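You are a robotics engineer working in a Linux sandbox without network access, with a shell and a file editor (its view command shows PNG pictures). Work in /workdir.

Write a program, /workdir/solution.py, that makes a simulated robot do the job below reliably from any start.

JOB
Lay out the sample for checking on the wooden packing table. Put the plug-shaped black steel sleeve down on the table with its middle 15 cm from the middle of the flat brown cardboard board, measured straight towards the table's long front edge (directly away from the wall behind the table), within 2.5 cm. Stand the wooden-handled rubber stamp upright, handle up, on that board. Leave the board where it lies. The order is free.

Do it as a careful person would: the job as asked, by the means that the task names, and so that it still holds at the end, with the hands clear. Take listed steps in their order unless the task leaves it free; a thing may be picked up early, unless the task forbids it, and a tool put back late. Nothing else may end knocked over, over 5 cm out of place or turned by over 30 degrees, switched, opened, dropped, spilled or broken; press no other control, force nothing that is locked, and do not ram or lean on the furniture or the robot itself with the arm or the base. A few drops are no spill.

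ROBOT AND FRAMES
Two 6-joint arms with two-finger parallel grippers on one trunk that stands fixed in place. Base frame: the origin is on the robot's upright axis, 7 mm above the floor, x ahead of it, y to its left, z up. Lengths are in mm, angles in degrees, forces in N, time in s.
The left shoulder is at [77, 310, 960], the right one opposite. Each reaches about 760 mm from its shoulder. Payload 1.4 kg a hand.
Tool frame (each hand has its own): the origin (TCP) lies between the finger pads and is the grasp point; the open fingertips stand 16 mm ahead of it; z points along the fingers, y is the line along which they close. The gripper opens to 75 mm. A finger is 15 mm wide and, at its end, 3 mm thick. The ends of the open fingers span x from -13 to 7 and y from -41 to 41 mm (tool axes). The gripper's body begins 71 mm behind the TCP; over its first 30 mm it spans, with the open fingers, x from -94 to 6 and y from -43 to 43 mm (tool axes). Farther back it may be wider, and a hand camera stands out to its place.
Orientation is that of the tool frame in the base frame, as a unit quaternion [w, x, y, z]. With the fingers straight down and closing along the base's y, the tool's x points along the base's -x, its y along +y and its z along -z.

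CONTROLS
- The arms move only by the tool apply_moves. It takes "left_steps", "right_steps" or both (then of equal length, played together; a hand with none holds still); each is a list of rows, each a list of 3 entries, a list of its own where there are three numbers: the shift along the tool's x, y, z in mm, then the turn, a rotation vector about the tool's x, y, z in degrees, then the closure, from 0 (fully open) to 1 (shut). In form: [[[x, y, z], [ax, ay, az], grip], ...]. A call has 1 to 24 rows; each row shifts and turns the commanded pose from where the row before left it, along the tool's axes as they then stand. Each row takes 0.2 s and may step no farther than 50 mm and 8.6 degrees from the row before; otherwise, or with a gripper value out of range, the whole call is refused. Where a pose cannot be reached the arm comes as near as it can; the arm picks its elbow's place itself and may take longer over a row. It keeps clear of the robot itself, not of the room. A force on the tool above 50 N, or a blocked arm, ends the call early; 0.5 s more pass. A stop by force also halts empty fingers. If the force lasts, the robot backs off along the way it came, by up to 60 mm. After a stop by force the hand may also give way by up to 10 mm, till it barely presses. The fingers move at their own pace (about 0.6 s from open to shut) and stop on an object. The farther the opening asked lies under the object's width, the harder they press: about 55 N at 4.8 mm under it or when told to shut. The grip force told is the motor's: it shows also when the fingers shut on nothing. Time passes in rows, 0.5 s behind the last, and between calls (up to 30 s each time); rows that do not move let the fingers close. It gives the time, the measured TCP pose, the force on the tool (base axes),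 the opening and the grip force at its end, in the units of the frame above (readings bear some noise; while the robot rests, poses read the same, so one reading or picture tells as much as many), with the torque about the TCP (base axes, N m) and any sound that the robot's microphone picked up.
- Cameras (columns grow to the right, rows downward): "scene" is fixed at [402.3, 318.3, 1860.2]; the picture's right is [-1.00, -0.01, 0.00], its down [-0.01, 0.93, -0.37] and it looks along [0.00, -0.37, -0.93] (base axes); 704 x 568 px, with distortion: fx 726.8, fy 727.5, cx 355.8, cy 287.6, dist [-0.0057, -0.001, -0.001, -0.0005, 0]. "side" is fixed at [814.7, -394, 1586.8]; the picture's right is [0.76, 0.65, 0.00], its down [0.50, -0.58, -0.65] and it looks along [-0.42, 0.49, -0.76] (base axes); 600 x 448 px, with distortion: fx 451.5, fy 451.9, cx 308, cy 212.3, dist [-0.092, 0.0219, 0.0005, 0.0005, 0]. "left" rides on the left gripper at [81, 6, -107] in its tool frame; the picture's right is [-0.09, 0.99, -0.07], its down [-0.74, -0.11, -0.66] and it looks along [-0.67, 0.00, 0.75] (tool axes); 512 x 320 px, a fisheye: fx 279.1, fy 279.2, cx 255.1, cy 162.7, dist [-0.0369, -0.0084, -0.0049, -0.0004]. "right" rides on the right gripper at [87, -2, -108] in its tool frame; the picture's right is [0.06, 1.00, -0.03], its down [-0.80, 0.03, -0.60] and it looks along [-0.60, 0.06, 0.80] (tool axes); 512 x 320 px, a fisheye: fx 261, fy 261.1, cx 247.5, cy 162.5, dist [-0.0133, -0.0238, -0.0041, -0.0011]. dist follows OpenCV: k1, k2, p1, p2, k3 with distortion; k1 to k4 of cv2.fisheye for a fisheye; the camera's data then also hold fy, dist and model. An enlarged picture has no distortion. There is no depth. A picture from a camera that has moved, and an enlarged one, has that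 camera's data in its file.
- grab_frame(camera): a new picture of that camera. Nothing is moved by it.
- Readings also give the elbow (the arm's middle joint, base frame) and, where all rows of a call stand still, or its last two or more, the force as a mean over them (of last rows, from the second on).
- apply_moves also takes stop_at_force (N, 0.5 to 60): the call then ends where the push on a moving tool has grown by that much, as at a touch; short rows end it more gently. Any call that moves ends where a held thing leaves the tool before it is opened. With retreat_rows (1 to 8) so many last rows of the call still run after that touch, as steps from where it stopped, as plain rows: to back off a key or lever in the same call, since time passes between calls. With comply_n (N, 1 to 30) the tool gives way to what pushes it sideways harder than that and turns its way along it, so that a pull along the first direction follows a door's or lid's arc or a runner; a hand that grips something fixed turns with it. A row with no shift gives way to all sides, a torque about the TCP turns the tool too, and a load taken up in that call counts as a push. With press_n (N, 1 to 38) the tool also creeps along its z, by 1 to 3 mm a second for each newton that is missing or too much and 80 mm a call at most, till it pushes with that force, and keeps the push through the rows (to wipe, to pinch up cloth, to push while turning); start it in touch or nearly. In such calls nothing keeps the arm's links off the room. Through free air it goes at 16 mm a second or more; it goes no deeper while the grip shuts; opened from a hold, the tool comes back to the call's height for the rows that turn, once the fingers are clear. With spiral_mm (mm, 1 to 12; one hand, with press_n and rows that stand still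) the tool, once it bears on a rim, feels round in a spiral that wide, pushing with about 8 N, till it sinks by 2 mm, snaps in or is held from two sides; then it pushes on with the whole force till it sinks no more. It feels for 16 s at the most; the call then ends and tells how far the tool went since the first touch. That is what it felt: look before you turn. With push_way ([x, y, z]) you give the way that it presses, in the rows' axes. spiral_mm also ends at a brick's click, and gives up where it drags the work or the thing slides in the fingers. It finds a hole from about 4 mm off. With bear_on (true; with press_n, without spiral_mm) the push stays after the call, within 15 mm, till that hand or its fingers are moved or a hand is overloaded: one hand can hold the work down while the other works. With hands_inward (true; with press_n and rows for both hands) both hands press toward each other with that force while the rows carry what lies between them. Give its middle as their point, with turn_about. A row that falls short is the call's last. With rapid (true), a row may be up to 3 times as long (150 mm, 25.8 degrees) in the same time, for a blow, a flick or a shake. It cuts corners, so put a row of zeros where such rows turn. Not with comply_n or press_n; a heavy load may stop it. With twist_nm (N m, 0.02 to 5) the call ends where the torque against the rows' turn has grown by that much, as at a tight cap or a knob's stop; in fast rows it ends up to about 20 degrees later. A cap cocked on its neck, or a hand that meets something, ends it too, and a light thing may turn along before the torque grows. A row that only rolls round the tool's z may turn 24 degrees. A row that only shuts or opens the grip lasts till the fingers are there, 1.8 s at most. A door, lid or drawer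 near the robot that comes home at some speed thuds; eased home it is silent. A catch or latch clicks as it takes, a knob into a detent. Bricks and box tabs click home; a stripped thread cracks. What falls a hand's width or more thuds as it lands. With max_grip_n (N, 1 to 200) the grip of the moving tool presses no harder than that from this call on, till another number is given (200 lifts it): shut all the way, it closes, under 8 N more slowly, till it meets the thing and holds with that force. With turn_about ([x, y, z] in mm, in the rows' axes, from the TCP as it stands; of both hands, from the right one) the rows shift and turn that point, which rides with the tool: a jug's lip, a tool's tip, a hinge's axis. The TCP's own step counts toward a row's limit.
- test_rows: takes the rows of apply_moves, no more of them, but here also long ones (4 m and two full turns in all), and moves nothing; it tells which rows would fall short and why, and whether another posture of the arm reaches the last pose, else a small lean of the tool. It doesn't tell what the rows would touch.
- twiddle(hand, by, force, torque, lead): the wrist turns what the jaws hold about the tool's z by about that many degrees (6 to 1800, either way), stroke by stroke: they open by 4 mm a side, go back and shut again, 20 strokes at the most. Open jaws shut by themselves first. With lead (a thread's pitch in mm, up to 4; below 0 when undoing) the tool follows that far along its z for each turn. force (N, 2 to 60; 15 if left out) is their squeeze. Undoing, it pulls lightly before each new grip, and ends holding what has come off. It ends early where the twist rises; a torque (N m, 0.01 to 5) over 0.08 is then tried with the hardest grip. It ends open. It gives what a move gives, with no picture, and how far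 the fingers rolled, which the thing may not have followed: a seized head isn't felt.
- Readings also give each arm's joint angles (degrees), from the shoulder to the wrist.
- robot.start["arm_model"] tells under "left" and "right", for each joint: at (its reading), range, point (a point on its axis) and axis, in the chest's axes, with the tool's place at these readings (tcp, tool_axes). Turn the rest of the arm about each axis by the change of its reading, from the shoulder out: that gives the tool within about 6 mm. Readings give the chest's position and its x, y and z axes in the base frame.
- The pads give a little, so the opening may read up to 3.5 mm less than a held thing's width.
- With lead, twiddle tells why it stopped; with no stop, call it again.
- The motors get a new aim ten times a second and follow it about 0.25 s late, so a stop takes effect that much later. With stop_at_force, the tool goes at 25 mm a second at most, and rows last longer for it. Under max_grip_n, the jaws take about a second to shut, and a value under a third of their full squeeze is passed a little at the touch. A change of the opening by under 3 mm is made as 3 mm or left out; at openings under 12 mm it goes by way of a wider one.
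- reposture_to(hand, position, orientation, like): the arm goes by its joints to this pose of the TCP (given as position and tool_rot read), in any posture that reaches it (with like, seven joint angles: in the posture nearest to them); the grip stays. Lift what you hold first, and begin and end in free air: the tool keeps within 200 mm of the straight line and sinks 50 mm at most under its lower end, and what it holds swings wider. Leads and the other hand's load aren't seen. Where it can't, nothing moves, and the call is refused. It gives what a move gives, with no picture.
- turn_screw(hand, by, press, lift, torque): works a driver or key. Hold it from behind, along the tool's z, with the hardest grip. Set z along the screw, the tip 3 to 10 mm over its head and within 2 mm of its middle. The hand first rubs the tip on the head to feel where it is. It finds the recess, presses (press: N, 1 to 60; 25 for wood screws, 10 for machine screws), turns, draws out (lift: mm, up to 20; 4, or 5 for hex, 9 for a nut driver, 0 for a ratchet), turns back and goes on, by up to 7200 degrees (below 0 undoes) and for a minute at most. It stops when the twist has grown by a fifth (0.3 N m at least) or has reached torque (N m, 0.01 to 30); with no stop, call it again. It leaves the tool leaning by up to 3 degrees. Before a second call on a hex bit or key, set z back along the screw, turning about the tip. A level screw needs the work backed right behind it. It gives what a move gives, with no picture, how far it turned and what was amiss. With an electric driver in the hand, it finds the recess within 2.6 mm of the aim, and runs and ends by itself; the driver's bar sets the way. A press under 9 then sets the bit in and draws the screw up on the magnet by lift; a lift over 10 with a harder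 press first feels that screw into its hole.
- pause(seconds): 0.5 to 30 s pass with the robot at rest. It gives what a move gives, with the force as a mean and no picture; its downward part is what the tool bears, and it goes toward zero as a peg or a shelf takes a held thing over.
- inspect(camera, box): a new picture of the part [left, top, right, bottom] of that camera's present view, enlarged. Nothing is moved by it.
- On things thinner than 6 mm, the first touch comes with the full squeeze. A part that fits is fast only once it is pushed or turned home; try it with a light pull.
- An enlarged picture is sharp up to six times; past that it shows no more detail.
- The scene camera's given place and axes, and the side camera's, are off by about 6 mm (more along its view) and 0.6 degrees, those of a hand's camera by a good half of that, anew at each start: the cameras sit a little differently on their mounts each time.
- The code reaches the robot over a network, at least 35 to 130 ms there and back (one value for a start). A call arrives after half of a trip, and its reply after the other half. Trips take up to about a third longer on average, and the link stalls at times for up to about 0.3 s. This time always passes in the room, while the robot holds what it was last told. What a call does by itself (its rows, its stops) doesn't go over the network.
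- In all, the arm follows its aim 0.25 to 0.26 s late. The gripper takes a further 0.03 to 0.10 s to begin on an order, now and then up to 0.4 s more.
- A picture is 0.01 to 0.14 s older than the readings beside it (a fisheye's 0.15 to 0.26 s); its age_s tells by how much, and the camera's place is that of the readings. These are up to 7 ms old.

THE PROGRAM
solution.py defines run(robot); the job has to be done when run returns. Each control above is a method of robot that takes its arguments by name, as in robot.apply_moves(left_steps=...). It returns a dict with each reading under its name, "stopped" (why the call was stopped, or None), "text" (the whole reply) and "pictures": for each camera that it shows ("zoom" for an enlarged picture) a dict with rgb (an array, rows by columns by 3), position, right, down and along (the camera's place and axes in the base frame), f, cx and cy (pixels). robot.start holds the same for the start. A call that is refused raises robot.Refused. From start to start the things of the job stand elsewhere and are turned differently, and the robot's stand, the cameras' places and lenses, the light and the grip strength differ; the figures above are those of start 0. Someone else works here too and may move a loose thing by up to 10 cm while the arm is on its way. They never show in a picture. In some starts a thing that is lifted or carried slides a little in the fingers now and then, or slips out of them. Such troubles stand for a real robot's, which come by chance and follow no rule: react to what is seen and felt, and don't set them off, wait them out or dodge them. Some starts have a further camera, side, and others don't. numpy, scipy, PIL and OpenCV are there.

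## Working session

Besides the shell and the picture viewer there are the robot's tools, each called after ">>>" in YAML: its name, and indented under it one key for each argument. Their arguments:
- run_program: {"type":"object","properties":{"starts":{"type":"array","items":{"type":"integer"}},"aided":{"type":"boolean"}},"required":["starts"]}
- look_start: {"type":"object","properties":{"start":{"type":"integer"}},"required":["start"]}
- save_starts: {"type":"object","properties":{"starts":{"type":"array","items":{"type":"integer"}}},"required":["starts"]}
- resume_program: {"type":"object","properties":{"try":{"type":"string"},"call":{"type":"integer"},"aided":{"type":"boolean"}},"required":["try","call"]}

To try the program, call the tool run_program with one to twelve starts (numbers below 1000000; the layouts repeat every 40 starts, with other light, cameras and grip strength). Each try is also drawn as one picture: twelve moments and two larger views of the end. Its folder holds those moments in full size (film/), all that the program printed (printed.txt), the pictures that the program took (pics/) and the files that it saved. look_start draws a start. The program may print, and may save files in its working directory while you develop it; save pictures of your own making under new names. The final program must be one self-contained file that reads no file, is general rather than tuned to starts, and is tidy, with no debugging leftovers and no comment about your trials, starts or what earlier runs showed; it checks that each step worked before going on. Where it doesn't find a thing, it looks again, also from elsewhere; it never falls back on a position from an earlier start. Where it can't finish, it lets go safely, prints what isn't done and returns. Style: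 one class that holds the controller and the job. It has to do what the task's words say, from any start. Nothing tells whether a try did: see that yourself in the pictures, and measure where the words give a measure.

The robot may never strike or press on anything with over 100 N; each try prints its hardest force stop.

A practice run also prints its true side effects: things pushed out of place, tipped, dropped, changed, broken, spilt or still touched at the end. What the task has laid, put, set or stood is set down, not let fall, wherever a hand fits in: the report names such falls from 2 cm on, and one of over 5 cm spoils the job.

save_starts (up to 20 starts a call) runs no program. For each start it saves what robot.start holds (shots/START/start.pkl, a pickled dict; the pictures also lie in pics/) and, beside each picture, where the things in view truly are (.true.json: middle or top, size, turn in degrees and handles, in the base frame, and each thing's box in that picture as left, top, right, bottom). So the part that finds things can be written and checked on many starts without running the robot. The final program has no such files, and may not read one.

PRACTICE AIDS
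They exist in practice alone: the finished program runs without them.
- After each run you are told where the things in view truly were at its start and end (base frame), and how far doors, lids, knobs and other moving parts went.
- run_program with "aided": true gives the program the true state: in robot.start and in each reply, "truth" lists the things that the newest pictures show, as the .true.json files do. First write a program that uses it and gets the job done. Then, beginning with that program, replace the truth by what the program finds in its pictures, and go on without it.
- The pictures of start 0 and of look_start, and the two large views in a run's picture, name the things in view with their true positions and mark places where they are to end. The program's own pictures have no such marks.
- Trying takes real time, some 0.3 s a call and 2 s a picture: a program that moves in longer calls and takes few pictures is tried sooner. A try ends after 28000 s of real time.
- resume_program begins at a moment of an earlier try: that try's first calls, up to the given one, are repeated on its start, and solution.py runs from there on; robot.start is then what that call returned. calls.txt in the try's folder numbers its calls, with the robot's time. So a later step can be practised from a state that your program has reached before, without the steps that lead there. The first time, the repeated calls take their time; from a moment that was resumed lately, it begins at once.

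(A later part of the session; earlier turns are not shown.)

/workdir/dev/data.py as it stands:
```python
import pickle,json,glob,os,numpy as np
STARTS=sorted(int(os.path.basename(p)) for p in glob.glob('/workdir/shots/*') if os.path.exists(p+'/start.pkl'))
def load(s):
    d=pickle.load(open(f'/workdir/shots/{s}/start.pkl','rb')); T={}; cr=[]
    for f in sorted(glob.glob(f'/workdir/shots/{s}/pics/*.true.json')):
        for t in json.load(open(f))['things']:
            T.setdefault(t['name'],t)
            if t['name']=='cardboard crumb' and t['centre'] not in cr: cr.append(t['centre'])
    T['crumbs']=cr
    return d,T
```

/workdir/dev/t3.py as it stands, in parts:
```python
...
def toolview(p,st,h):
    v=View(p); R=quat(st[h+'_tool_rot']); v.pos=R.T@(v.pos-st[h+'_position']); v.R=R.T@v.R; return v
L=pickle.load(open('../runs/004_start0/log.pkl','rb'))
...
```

```bash
cd /workdir/dev
cat > p1_head.py <<'E'
"""Stand the rubber stamp on the cardboard board and lay the steel sleeve 15 cm in front of it.

Things are found by fitting their outlines to the pictures. A fixed camera gives the layout, the
hand's camera guides each grasp, and a thing is let go only when the table is felt to bear it.
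Lengths are in mm; angles are in radians unless a name or a comment says degrees.
"""
from types import SimpleNamespace

import cv2
import numpy as np
from scipy import ndimage
from scipy.optimize import least_squares
from scipy.spatial.transform import Rotation

UP = np.array([0.0, 0.0, 1.0])


# ---------------------------------------------------------------- geometry

def unit(v):
    v = np.asarray(v, float)
    return v / (np.linalg.norm(v, axis=-1, keepdims=True) + 1e-12)


def norm(v):
    return np.linalg.norm(v, axis=-1)


def turn(vector):
    """The rotation matrix of a rotation vector."""
    return cv2.Rodrigues(np.asarray(vector, float))[0]


def turn_vector(matrix):
    return Rotation.from_matrix(matrix).as_rotvec()


def heading(v):
    return np.arctan2(v[1], v[0])


def wrap(angle):
    return (angle + np.pi) % (2 * np.pi) - np.pi


def changed(record, **fields):
    return SimpleNamespace(**{**vars(record), **fields})


def ring(radius, z, count=20):
    a = np.linspace(0, 2 * np.pi, count, endpoint=False)
    return np.c_[radius * np.cos(a), radius * np.sin(a), np.full(count, float(z))]


def lathe(*profile):
    """Points on a body of revolution about z, from (radius, height) pairs."""
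    return np.vstack([ring(radius, z) for radius, z in profile])


def block(length, width, bottom, top, bevel=0.0):
    """The corners of a box with bevelled edges."""
    half = np.array([length, width, top - bottom]) / 2
    signs = np.array([[x, y, z] for x in (-1, 1) for y in (-1, 1) for z in (-1, 1)])
    corners = [signs * (half - bevel * (1 - axis)) for axis in np.eye(3)]
    return np.vstack(corners) + UP * (top + bottom) / 2


def laid_down(points, middle, height, slope=0.0):
    """Tips an upright body over, so that its axis runs along x and rises by slope."""
    return (points - UP * middle) @ turn([0, np.pi / 2 - slope, 0]).T + UP * height


E
cat > p2_vision.py <<'E'
# ---------------------------------------------------------------- the things

# Nominal shapes, as convex parts over an origin on the table. Their scale is measured.
TABLE_HEIGHT = 885.0
BOARD_SIZE = np.array([150.0, 75.0, 5.0])
KNOB = np.array([0.0, 0.0, 63.0])
STAMP_PARTS = [block(58, 28, 0, 4), block(62, 31.6, 3.5, 19, 2),
               lathe((8, 19), (6.6, 37)),
               lathe((6.6, 37), (12.2, 54), (13.8, 60), (14.1, 64), (13, 69), (9, 73.5), (0, 78))]


def fallen_stamp(spin, height, slope):
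    """The stamp lying on its knob and on one side of its block."""
    parts = [laid_down(part @ turn(UP * spin).T, 39, height, slope) for part in STAMP_PARTS]
    return SimpleNamespace(kind="stamp", parts=parts, grip=laid_down(KNOB, 39, height, slope),
                           width=28, period=2 * np.pi, slope=slope)


SHAPES = {
    "board": SimpleNamespace(kind="board", parts=[block(*BOARD_SIZE[:2], 0, BOARD_SIZE[2])],
                             period=np.pi),
    "sleeve": SimpleNamespace(kind="sleeve", parts=[laid_down(lathe((12, 0), (12, 80)), 40, 12)],
                              grip=UP * 12, width=24, period=np.pi),
    "stamp": SimpleNamespace(kind="stamp", parts=STAMP_PARTS, grip=KNOB, width=28, period=np.pi),
    "stamp on its side": fallen_stamp(np.pi / 2, 15.0, -0.03),
    "stamp on its end": fallen_stamp(0.0, 22.5, 0.35),
}
KINDS = ("board", "stamp", "sleeve")


def make_thing(shape, position, yaw=0.0, scale=1.0):
    return SimpleNamespace(shape=shape, kind=SHAPES[shape].kind, pos=np.array(position, float),
                           rot=turn(UP * yaw), scale=scale, match=0.0)


def placed(thing, points):
    """Points of a thing's shape, in the base frame."""
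    return thing.pos + thing.scale * np.asarray(points) @ thing.rot.T


def grip_point(thing):
    return placed(thing, SHAPES[thing.shape].grip)


# ---------------------------------------------------------------- cameras

def make_view(picture):
    """A picture with its camera. Its tone is log brightness, log red/green and log green/blue."""
    rgb = cv2.GaussianBlur(np.asarray(picture["rgb"], np.float32), (0, 0), 0.8)
    red, green, blue = np.moveaxis(np.log(rgb + 4), 2, 0)
    return SimpleNamespace(
        tone=np.dstack([(red + green + blue) / 3, red - green, green - blue]),
        hidden=np.zeros(red.shape, bool), size=np.array(red.shape[::-1]),
        pos=np.array(picture["position"], float),
        axes=np.array([picture["right"], picture["down"], picture["along"]], float).T,
        focal=np.array([picture["f"], picture.get("fy", picture["f"])], float),
        centre=np.array([picture["cx"], picture["cy"]], float),
        dist=np.array(picture.get("dist", np.zeros(5)), float),
        fisheye=picture.get("model") == "fisheye")


def project(view, points):
    x, y, z = ((np.atleast_2d(points) - view.pos) @ view.axes).T
    if view.fisheye:
        r = np.hypot(x, y) + 1e-9
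        a = np.minimum(np.arctan2(r, z), 1.4)
        gain = a * np.polyval([*view.dist[::-1], 1], a * a) / r
        return np.c_[x * gain, y * gain] * view.focal + view.centre
    k1, k2, p1, p2, k3 = view.dist
    x, y = np.clip([x, y] / np.maximum(z, 1), -1.5, 1.5)
    r2 = x * x + y * y
    gain = 1 + r2 * (k1 + r2 * (k2 + r2 * k3)) + 2 * (p1 * y + p2 * x)
    return np.c_[x * gain + p2 * r2, y * gain + p1 * r2] * view.focal + view.centre


def on_level(view, pixels, z):
    """Where the rays of these pixels meet the level z; very far off if they don't."""
    flat = ((np.atleast_2d(pixels) - view.centre) / view.focal).reshape(-1, 1, 2)
    undistort = cv2.fisheye.undistortPoints if view.fisheye else cv2.undistortPoints
    flat = undistort(flat, np.eye(3), view.dist)[:, 0]
    rays = np.c_[flat, np.ones(len(flat))] @ view.axes.T
    return view.pos + rays * ((z - view.pos[2]) / np.minimum(rays[:, 2], -1e-3))[:, None]


def pixels_per_mm(view, point):
    return view.focal[0] / norm(point - view.pos)


def in_picture(view, pixels, margin=1):
    return np.all((pixels >= margin) & (pixels <= view.size - 1 - margin), axis=-1)


def sample(image, pixels):
    grid = np.asarray(pixels, np.float32)
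    return cv2.remap(np.asarray(image, np.float32), grid.reshape(len(grid), -1, 2), None,
                     cv2.INTER_LINEAR, borderMode=cv2.BORDER_REPLICATE)


def visible(view, pixels):
    return in_picture(view, pixels) & (sample(view.hidden, pixels)[:, 0] < 0.01)


# ---------------------------------------------------------------- the table

def wood_mask(view):
    """The largest patch of warm, bright colour."""
    tone = cv2.GaussianBlur(view.tone, (0, 0), 1.0)
    warmth = tone[..., 1] + tone[..., 2] + 0.15 * tone[..., 0]
    warm = (warmth > np.percentile(warmth[~view.hidden], 88) - 0.23) & ~view.hidden
    warm &= tone[..., 0] > np.median(tone[..., 0][warm]) - 0.7
    labels, count = ndimage.label(ndimage.binary_opening(warm, iterations=2))
    return labels == 1 + np.argmax(np.bincount(labels.ravel(), minlength=count + 2)[1:])


def front_edge(view, wood, z):
    """The table's longest edge that faces the robot: a point on it and its outward direction."""
    contours = cv2.findContours(wood.astype(np.uint8), cv2.RETR_EXTERNAL, cv2.CHAIN_APPROX_NONE)[0]
    if not contours:
        return None
    rim = max(contours, key=len)[:, 0]
    rim = rim[in_picture(view, rim, 4)]
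    if len(rim) < 100:
        return None
    points = on_level(view, rim, z)
    inner = on_level(view, np.argwhere(wood)[::97, ::-1], z)
    best, longest = None, 12
    for a, b in zip(points[::5], np.roll(points, 60, axis=0)[::5]):
        out = unit(np.cross(b - a, UP))
        for tolerance in (8, 5, 4):
            near = points[np.abs((points - a) @ out) < tolerance]
            if len(near) < 3:
                break
            a = near.mean(axis=0)
            out = np.r_[np.linalg.eigh(np.cov(near[:, :2].T))[1][:, 0], 0]
        out = -out * np.sign(a @ out)
        length = len(np.unique(near @ np.cross(out, UP) // 20))
        if length > longest and np.mean((inner - a) @ out > 10) < 0.03:
            best, longest = SimpleNamespace(point=a, out=out), length
    return best


# ---------------------------------------------------------------- finding things

def soft_step(x):
    return 0.5 + 0.5 * np.tanh(x)


def likeness(kind, tint):
    """How much each pixel looks like the thing, from 0 to 1; tint is its tone less the table's."""
    light, red, yellow = np.moveaxis(tint, -1, 0)
    if kind == "sleeve":
        return soft_step((-0.68 - light - 0.8 * np.clip(red + yellow, -0.2, 0.3)) / 0.22)
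    if kind == "stamp":
        return soft_step((red + 0.3 * yellow - 0.125) / 0.045) * soft_step((light + 1.5) / 0.2)
    return (soft_step((0.5 * red + yellow - 0.1 * np.maximum(light, -0.2) - 0.085) / 0.035)
            * soft_step((light + 0.9) / 0.15))


def likeness_near(view, thing, edge):
    """The likeness, judged against the colour of the table round the thing."""
    radii = (95, 110, 125) if thing.kind == "board" else (55, 75, 95, 115)
    around = thing.pos + np.vstack([ring(radius, 0, 60) for radius in radii])
    pixels = project(view, around[(around - edge.point) @ edge.out < -15])
    pixels = pixels[visible(view, pixels)] if len(pixels) else pixels
    if len(pixels) < 8:
        return np.zeros(view.hidden.shape, np.float32)
    tones = sample(view.tone, pixels)[:, 0]
    tones = tones[tones[:, 0] > np.percentile(tones[:, 0], 75) - 0.35]
    return likeness(thing.kind, view.tone - np.median(tones, axis=0))


def silhouette(view, parts, corner, size):
    """The convex parts, drawn into a window of the picture."""
    mask = np.zeros((size[1], size[0]), np.uint8)
    for part in parts:
        hull = cv2.convexHull(np.round((project(view, part) - corner) * 8).astype(np.int32))
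        cv2.fillConvexPoly(mask, hull, 1, shift=3)
    return mask


def stencil(view, thing, margin):
    """The thing's silhouette in a window just round it, and that window's corner."""
    parts = [placed(thing, part) for part in SHAPES[thing.shape].parts]
    pixels = project(view, np.vstack(parts))
    corner = np.floor(pixels.min(axis=0)).astype(int) - margin
    size = np.ceil(pixels.max(axis=0)).astype(int) + margin + 1 - corner
    return silhouette(view, parts, corner, size), corner


def slide(view, like, thing, reach):
    """Shifts the silhouette, by up to reach, to where it stands out most from its surroundings.

    Gives that contrast, from 0 to 1, and the shift in pixels.
    """
    density = pixels_per_mm(view, thing.pos)
    band, span = max(3, int(6 * density)), int(reach * density)
    inside, corner = stencil(view, thing, band)
    outside = cv2.dilate(inside, np.ones((2 * band + 1,) * 2, np.uint8)) - inside
    kernel = (inside / max(inside.sum(), 1) - outside / max(outside.sum(), 1)).astype(np.float32)
    window = cv2.warpAffine(np.where(view.hidden, 0.25, like).astype(np.float32),
                            np.c_[np.eye(2), span - corner],
                            (inside.shape[1] + 2 * span, inside.shape[0] + 2 * span),
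                            borderValue=0.25)
    _, contrast, _, at = cv2.minMaxLoc(cv2.matchTemplate(window, kernel, cv2.TM_CCORR))
    return contrast, np.array(at) - span


def outline(view, thing):
    """Points of the shape that lie on its outline in this view, and their outward directions."""
    mask, corner = stencil(view, thing, 4)
    spacing = max(1.5, 2 * pixels_per_mm(view, thing.pos))
    points, normals = [], []
    for part in SHAPES[thing.shape].parts:
        pixels = project(view, placed(thing, part))
        hull = cv2.convexHull(pixels.astype(np.float32), returnPoints=False).ravel()
        hull = np.r_[hull, hull[0]]
        sides = np.diff(pixels[hull], axis=0)
        along = np.r_[0, np.cumsum(norm(sides))]
        at = np.arange(spacing / 2, along[-1], spacing)
        points.append(np.array([np.interp(at, along, column) for column in part[hull].T]).T)
        normals.append(unit(sides[np.searchsorted(along, at) - 1, ::-1] * [1, -1]))
    points, normals = np.vstack(points), np.vstack(normals)
    pixels = project(view, placed(thing, points))
    outer = sample(mask, pixels + 2 * normals - corner)[:, 0] < 0.3
    return points[outer], normals[outer]


def find_edges(view, like, pixels, normals, reach):
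    """Along each normal, the offset of the best step from the thing to what lies behind it."""
    span, depth = int(np.ceil(reach)), 4
    steps = np.arange(-span - depth, span + depth + 1)
    lines = pixels[:, None] + normals[:, None] * steps[:, None]
    tone = sample(view.tone, lines)
    tone[..., 0] = np.exp(tone[..., 0] - tone[..., 0].max(axis=1, keepdims=True))
    sharp = norm(np.gradient(tone * [1, 3, 2], axis=1))
    drop = ndimage.correlate1d(sample(like, lines), np.sign(np.arange(depth, -depth - 1, -1)) / depth)
    score = (np.maximum(drop, 0) * sharp / (sharp + 0.1))[:, depth - 1:1 - depth]
    steps = steps[depth - 1:1 - depth]
    best = 1 + np.argmax((score * np.exp(-0.4 * (steps / reach) ** 2))[:, 1:-1], axis=1)
    left, peak, right = (score[np.arange(len(best)), best + i] for i in (-1, 0, 1))
    fine = np.clip((right - left) / (2 * np.maximum(2 * peak - left - right, 1e-6)), -0.5, 0.5)
    return steps[best] + fine, np.clip(peak / 0.15, 0, 1)


def fit_outline(view, like, thing, leeway):
    """Draws the thing's outline onto the edges in the picture.

    leeway is how far its place (3), turn (3) and scale (1) may be expected to change. The result's
    match is the share of the outline that lies on an edge.
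    """
    density = pixels_per_mm(view, thing.pos)

    def varied(x):
        d = x * leeway
        return changed(thing, pos=thing.pos + d[:3], rot=turn(d[3:6]) @ thing.rot,
                       scale=thing.scale * np.exp(d[6]))

    x = np.zeros(7)
    for reach in (9, 7, 5, 3.5, 2.5, 2.5):
        points, normals = outline(view, varied(x))
        pixels = project(view, placed(varied(x), points))
        seen = visible(view, pixels)
        if seen.sum() < max(12, 0.4 * len(seen)):
            return changed(thing, match=0.0)
        points, normals, pixels = points[seen], normals[seen], pixels[seen]
        offsets, weights = find_edges(view, like, pixels, normals, max(2.5, reach * density))

        def misses(x):
            moved = project(view, placed(varied(x), points)) - pixels
            return np.sum(moved * normals, axis=1) - offsets

        x = least_squares(lambda x: np.r_[weights * misses(x), x], x, loss="cauchy",
                          f_scale=max(1.0, reach * density / 4), max_nfev=8).x
    on_edge = np.abs(misses(x)) < max(1.2, 1.3 * density)
    return changed(varied(x), match=float(np.mean(on_edge * weights)))


def best_posture(view, like, kind, position, scale, reach):
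    """For each way a thing can rest, its best place and yaw near position; the clearest first."""
    found = []
    for name, shape in SHAPES.items():
        if shape.kind != kind:
            continue
        guesses = [make_thing(name, position, yaw, scale)
                   for yaw in np.arange(0, shape.period, np.pi / 14)]
        results = [slide(view, like, guess, reach) for guess in guesses]
        best = int(np.argmax([contrast for contrast, _ in results]))
        contrast, shift = results[best]
        spot = on_level(view, project(view, position) + shift, position[2])[0]
        found.append(changed(guesses[best], pos=spot, match=contrast))
    return sorted(found, key=lambda thing: -thing.match)


def candidates(view, wood, edge, kind, scale):
    """The places on the table that look most like the thing."""
    z = edge.point[2]
    tone = np.where(wood[..., None], view.tone, np.median(view.tone[wood], axis=0))
    small = cv2.resize(tone, None, fx=1 / 12, fy=1 / 12, interpolation=cv2.INTER_AREA)
    table = cv2.resize(ndimage.median_filter(small, (17, 17, 1)), tuple(view.size.tolist()))
    like = likeness(kind, view.tone - table)
    top = np.zeros(wood.shape, np.uint8)
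    cv2.fillConvexPoly(top, cv2.convexHull(cv2.findNonZero(wood.astype(np.uint8))), 1)
    like = np.where(top & ~view.hidden, like, 0.25).astype(np.float32)
    blur = (25 if kind == "board" else 12) * view.focal[0] / (view.pos[2] - z)
    blobs = cv2.GaussianBlur(like, (0, 0), blur) - cv2.GaussianBlur(like, (0, 0), 3 * blur)
    peaks = np.argwhere((blobs == ndimage.maximum_filter(blobs, int(3 * blur))) & (blobs > 0.12))
    found = []
    for peak in sorted(peaks, key=lambda at: -blobs[tuple(at)])[:6]:
        spot = on_level(view, peak[::-1], z)[0]
        if norm(spot[:2]) < 1500 and (spot - edge.point) @ edge.out < 40:
            found.append(best_posture(view, like, kind, spot, scale, 45)[0])
    return sorted((thing for thing in found if thing.match > 0.25), key=lambda thing: -thing.match)


def measure(view, guess, edge):
    """Fits a thing that rests on the table near the guess; None if it isn't there."""
    like = likeness_near(view, guess, edge)
    fits = []
    for start in best_posture(view, like, guess.kind, guess.pos, guess.scale, 40):
        thing = fit_outline(view, like, start, np.array([10, 10, 0, 0, 0, 0.2, 0.08]))
        contrast = slide(view, like, thing, 0)[0]
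        if thing.match > 0.45 and contrast > 0.35 and abs(np.log(thing.scale / guess.scale)) < 0.2:
            fits.append(changed(thing, match=(thing.match + contrast) / 2))
    return max(fits, key=lambda thing: thing.match, default=None)


E
cat > t4.py <<'E'
exec(open('p1_head.py').read()+open('p2_vision.py').read())
from data import *; import sys,time
np.set_printoptions(precision=1,suppress=True,linewidth=200)
cam=sys.argv[1]; N={'board':('cardboard offcut',150,0),'stamp':('rubber stamp',78,2),'sleeve':('steel sleeve',80,0)}
for s in ([int(a) for a in sys.argv[2:]] or STARTS):
    d,T=load(s); t0=time.time(); v=make_view(d['pictures'][cam]); w=wood_mask(v); z=T['packing table top']['top'][2]
    e=front_edge(v,w,TABLE_HEIGHT)
    if e is None: print(s,'NO EDGE'); continue
    line=f"{s:3d} e{np.degrees(wrap(heading(e.out)-np.radians(T['packing table top']['yaw']-90))):5.1f} "
    k=(v.pos[2]-z)/(v.pos[2]-TABLE_HEIGHT)
    for kind in KINDS:
        c=candidates(v,w,e,kind,1.0); m=sorted([x for x in (measure(v,g,e) for g in c[:3]) if x],key=lambda t:-t.match); t=T[N[kind][0]]
        if not m: line+=f'| {kind} NONE {[round(g.match,2) for g in c]}'; continue
        b=m[0]; p=v.pos+(b.pos-v.pos)*k; er=p[:2]-t['centre'][:2]
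        line+=f"| {b.shape} {er[0]:3.0f} {er[1]:3.0f} y{np.degrees(wrap(2*(heading(b.rot[:,0])-np.radians(t['yaw'])))/2):3.0f} s{b.scale*k/(t['size'][N[kind][2]]/N[kind][1]):.3f} c{'/'.join('%.2f'%g.match for g in c[:2])} m{'/'.join('%.2f'%g.match for g in m[:2])} "
    print(line,'%.1fs'%(time.time()-t0))
E
python3 t4.py scene
```

```text
  0 e -1.0 | board  -8   1 y -1 s0.952 c0.61/0.28 m0.73 | stamp  -9   5 y -1 s0.933 c0.69/0.55 m0.83/0.58 | sleeve  -6   3 y -1 s0.971 c0.56/0.55 m0.75/0.75  1.4s
  1 e  0.4 | board  -1  11 y  1 s0.974 c0.75 m0.82 | stamp  -1  10 y  1 s0.966 c0.71 m0.75 | sleeve  -0  10 y  0 s0.951 c0.86/0.56 m0.93  0.8s
  2 e  0.2 | board   9   6 y  1 s1.000 c0.86 m0.89 | stamp   8   6 y  1 s0.996 c0.80 m0.90 | sleeve   9   7 y  1 s0.968 c0.74/0.52 m0.93/0.50  1.0s
  3 e  0.8 | board   2  -7 y  1 s0.989 c0.85 m0.92 | stamp   2  -8 y -0 s0.986 c0.80 m0.90 | sleeve   2  -7 y -0 s0.950 c0.78/0.46 m0.93/0.54  1.1s
  4 e  0.1 | board  -6   1 y  0 s0.971 c0.69 m0.81 | stamp  -7   3 y -2 s0.952 c0.68/0.47 m0.79/0.48 | sleeve  -4   2 y -0 s0.960 c0.56/0.49 m0.82/0.54  1.5s
  5 e  0.6 | board  -3  -3 y  1 s0.980 c0.74/0.38 m0.80 | stamp  -2  -5 y  1 s0.925 c0.70/0.55 m0.86/0.62 | sleeve  -1  -4 y -0 s0.925 c0.72/0.50 m0.90/0.57  1.8s
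  6 e  0.7 | board   1 -10 y  1 s0.969 c0.75 m0.87 | stamp   3 -10 y  1 s0.960 c0.68 m0.85 | sleeve   1 -13 y  1 s0.942 c0.68/0.57 m0.86/0.59  1.0s
  7 e  0.3 | board   7 -14 y  2 s0.975 c0.72 m0.85 | stamp   5 -15 y  1 s0.953 c0.69 m0.85 | sleeve   6 -14 y -1 s0.987 c0.59/0.33 m0.79  0.9s
  8 e -0.3 | board  14  -2 y  0 s0.986 c0.81 m0.92 | stamp  14  -2 y -0 s0.993 c0.80 m0.87 | sleeve  16  -2 y -1 s0.969 c0.66/0.52 m0.84/0.57  1.0s
  9 e  0.1 | board  17   0 y  1 s0.957 c0.78/0.55 m0.79 | stamp  15  -1 y -0 s0.956 c0.78/0.50 m0.88/0.50 | sleeve  16  -1 y  0 s0.923 c0.75/0.49 m0.89/0.58  1.4s
 10 e-32.2 | board   2  -0 y  1 s0.979 c0.68/0.47 m0.79 | stamp   0  -0 y -0 s0.982 c0.67/0.54 m0.85/0.61 | sleeve 327 -630 y 60 s1.009 c0.51/0.51 m0.58/0.56  1.4s
 11 e  0.7 | board  11  -1 y  1 s0.988 c0.79/0.27 m0.91 | stamp  12  -1 y  2 s0.978 c0.77 m0.87 | sleeve  12  -1 y  0 s0.904 c0.70/0.50 m0.90  1.2s
 12 e -0.5 | board -12  -5 y -0 s0.961 c0.64/0.45 m0.81/0.72 | stamp -12  -4 y -1 s0.980 c0.72/0.61 m0.79/0.67 | sleeve 632   8 y-80 s1.109 c0.50/0.49 m0.66/0.65  1.6s
 13 e -0.4 | board  11  -3 y  0 s0.996 c0.85 m0.93 | stamp  10  -3 y -0 s0.997 c0.83 m0.91 | sleeve  12   0 y -0 s0.962 c0.74/0.51 m0.93/0.56  0.9s
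 14 e  0.2 | board   6  -1 y  1 s0.972 c0.70/0.39 m0.85 | stamp   6  -0 y  2 s0.950 c0.63/0.58 m0.89/0.63 | sleeve -11 -435 y 20 s1.162 c0.56/0.53 m0.66/0.60  1.3s
 15 e  0.0 | board  -5   6 y  0 s0.964 c0.77/0.40 m0.83 | stamp  -3   4 y -1 s0.985 c0.78/0.59 m0.82/0.62 | sleeve  -3   5 y  0 s0.959 c0.73/0.52 m0.94/0.58  1.6s
 16 e  0.5 | board  -2 -11 y  1 s0.985 c0.57/0.47 m0.79 | stamp  -3 -14 y -1 s1.001 c0.77/0.55 m0.89/0.58 | sleeve  -2 -11 y -0 s0.953 c0.86/0.64 m0.92/0.56  1.5s
 17 e  0.1 | board   4 -10 y  0 s0.989 c0.84 m0.91 | stamp   3 -10 y  1 s0.979 c0.84/0.26 m0.89 | sleeve   3 -10 y  0 s0.952 c0.85/0.49 m0.94/0.56  1.1s
 18 e  0.1 | board  -5 -19 y  1 s0.957 c0.76 m0.87 | stamp  -0 -16 y  0 s0.967 c0.55 m0.75 | sleeve  -4 -24 y -0 s0.959 c0.57/0.46 m0.75/0.54  0.9s
 19 e  0.1 | board  -7  -4 y  1 s0.967 c0.72 m0.75 | stamp NONE [0.42]| sleeve  -9  -6 y  0 s0.970 c0.69/0.54 m0.92/0.71  0.9s
 20 e  0.2 | board   4  -2 y  1 s0.989 c0.75 m0.93 | stamp   3  -5 y  0 s1.006 c0.72 m0.88 | sleeve   2  -3 y  0 s0.989 c0.58/0.57 m0.86/0.58  1.0s
 21 e -0.2 | board   4  -8 y  0 s0.978 c0.74 m0.88 | stamp   4  -6 y -1 s0.936 c0.53 m0.75 | sleeve   5  -9 y  0 s0.962 c0.48/0.39 m0.81  0.9s
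 23 e -0.1 | board  -3  15 y  1 s0.964 c0.79/0.48 m0.91/0.69 | stamp  -5  14 y  0 s0.981 c0.68/0.50 m0.86 | sleeve -127   6 y -2 s0.770 c0.55/0.49 m0.53  1.4s
 24 e -0.5 | board  -1  -9 y  0 s0.968 c0.66 m0.83 | stamp  -0  -8 y -1 s0.967 c0.79 m0.90 | sleeve  -1  -9 y -1 s0.941 c0.79/0.46 m0.91/0.51  0.8s
 25 e -0.6 | board  -3  -9 y -0 s0.975 c0.73 m0.90 | stamp  -2  -8 y  0 s0.954 c0.64/0.41 m0.81 | sleeve 328 104 y 49 s0.934 c0.46/0.43 m0.45/0.42  1.4s
 26 e -0.1 | board  -1  -1 y  0 s0.973 c0.66 m0.75 | stamp  -2  -4 y  1 s0.979 c0.85/0.30 m0.90 | sleeve 416 262 y-89 s0.938 c0.57/0.41 m0.46/0.45  1.3s
 27 e -0.1 | board  13   2 y -0 s0.982 c0.87/0.43 m0.92 | stamp  10   6 y  1 s0.976 c0.78/0.57 m0.88/0.61 | sleeve  13   6 y -0 s0.972 c0.73/0.44 m0.89/0.58  1.4s
 40 e -0.9 | board  14  -4 y -0 s0.992 c0.74 m0.86 | stamp  10  -1 y -0 s0.983 c0.67 m0.90 | sleeve  14  -1 y -1 s0.973 c0.71/0.61 m0.79/0.46  0.9s
 41 e -0.2 | board  12 -17 y  0 s0.983 c0.79/0.51 m0.88/0.68 | stamp   9 -17 y -1 s0.983 c0.75/0.56 m0.81/0.61 | sleeve  14 -17 y -0 s0.941 c0.84/0.51 m0.92/0.52  1.4s
 42 e -0.2 | board   2 -17 y  0 s0.996 c0.85/0.34 m0.89 | stamp   1 -16 y  1 s0.992 c0.82 m0.87 | sleeve   3 -18 y -0 s0.923 c0.73/0.36 m0.90  1.1s
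 43 e  1.0 | board -26  -2 y  2 s0.962 c0.60 m0.63 | stamp -27  -7 y -2 s0.956 c0.66 m0.76 | sleeve -27  -3 y -0 s0.954 c0.74/0.51 m0.91/0.55  0.9s
 44 e  0.1 | board  -3  -0 y  0 s0.963 c0.72/0.35 m0.76/0.43 | stamp  -4   3 y -2 s0.955 c0.68/0.46 m0.76/0.56 | sleeve  -2   1 y -0 s0.960 c0.63/0.49 m0.86/0.55  1.5s
 45 e  0.2 | board   3  12 y  0 s0.989 c0.79/0.35 m0.89 | stamp  -5  12 y -1 s0.984 c0.69/0.53 m0.88/0.61 | sleeve  -1  14 y -1 s0.970 c0.73/0.57 m0.93/0.59  1.3s
 46 e -0.0 | board  -9   5 y  0 s0.974 c0.76/0.40 m0.89/0.42 | stamp  -8   6 y -0 s0.979 c0.77 m0.85 | sleeve  -7   5 y  1 s0.959 c0.72/0.55 m0.89/0.57  1.2s
 47 e  0.4 | board  13  -0 y  1 s0.969 c0.69 m0.82 | stamp  13  -0 y  0 s0.984 c0.74/0.57 m0.86/0.57 | sleeve  13  -0 y -0 s0.979 c0.49/0.46 m0.74/0.57  1.4s
 48 e  0.6 | board  -0  -1 y  1 s0.961 c0.66 m0.67 | stamp   0   0 y  0 s0.962 c0.52 m0.72 | sleeve  -2   1 y -0 s0.964 c0.71/0.55 m0.86/0.68  0.9s
 49 e  0.2 | board -13   8 y  1 s0.970 c0.76 m0.81 | stamp -13   9 y -0 s0.965 c0.82 m0.91 | sleeve -13   8 y -0 s0.971 c0.69/0.47 m0.88/0.53  0.8s
 50 e  0.3 | board   2 -25 y  1 s0.982 c0.72/0.39 m0.88 | stamp   1 -28 y -0 s0.974 c0.66/0.53 m0.81/0.51 | sleeve   0 -24 y  1 s0.959 c0.70/0.51 m0.94/0.57  1.2s
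 52 e -0.1 | board   1   9 y  0 s0.961 c0.63/0.33 m0.77 | stamp   2   1 y -2 s0.974 c0.71/0.50 m0.80/0.48 | sleeve  -1   5 y -0 s0.962 c0.76/0.59 m0.88/0.61  1.5s
```

```bash
cd /workdir/dev && cat > t5.py <<'E'
exec(open('p1_head.py').read()+open('p2_vision.py').read())
from data import *; from mont import mont; import sys
ims=[]
for s in (10,12,26,43):
    d,T=load(s); p=d['pictures']['scene']; v=make_view(p); w=wood_mask(v); im=p['rgb'][...,::-1].copy()
    cv2.drawContours(im,cv2.findContours(w.astype(np.uint8),cv2.RETR_LIST,1)[0],-1,(0,0,255),2); ims.append(im)
top=np.hstack([cv2.resize(i,(480,387)) for i in ims]); a=[];b=[]
for s in (10,12,14,25,26,21,47,0):
    d,T=load(s); p=d['pictures']['scene']; v=make_view(p); u=project(v,T['steel sleeve']['centre'])[0].astype(int); h=int(70*pixels_per_mm(v,np.array(T['steel sleeve']['centre'])))
    sl=np.s_[u[1]-h:u[1]+h,u[0]-h:u[0]+h]; a.append(cv2.resize(p['rgb'][sl][...,::-1],(240,240),interpolation=cv2.INTER_CUBIC))
    l=likeness('sleeve',v.tone-np.median(v.tone[wood_mask(v)],0)); b.append(cv2.cvtColor(cv2.resize((l[sl]*255).astype(np.uint8),(240,240)),8))
cv2.imwrite('m1.png',np.vstack([top,np.hstack(a),np.hstack(b)]))
E
python3 t5.py
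```

```text
(no output)
```

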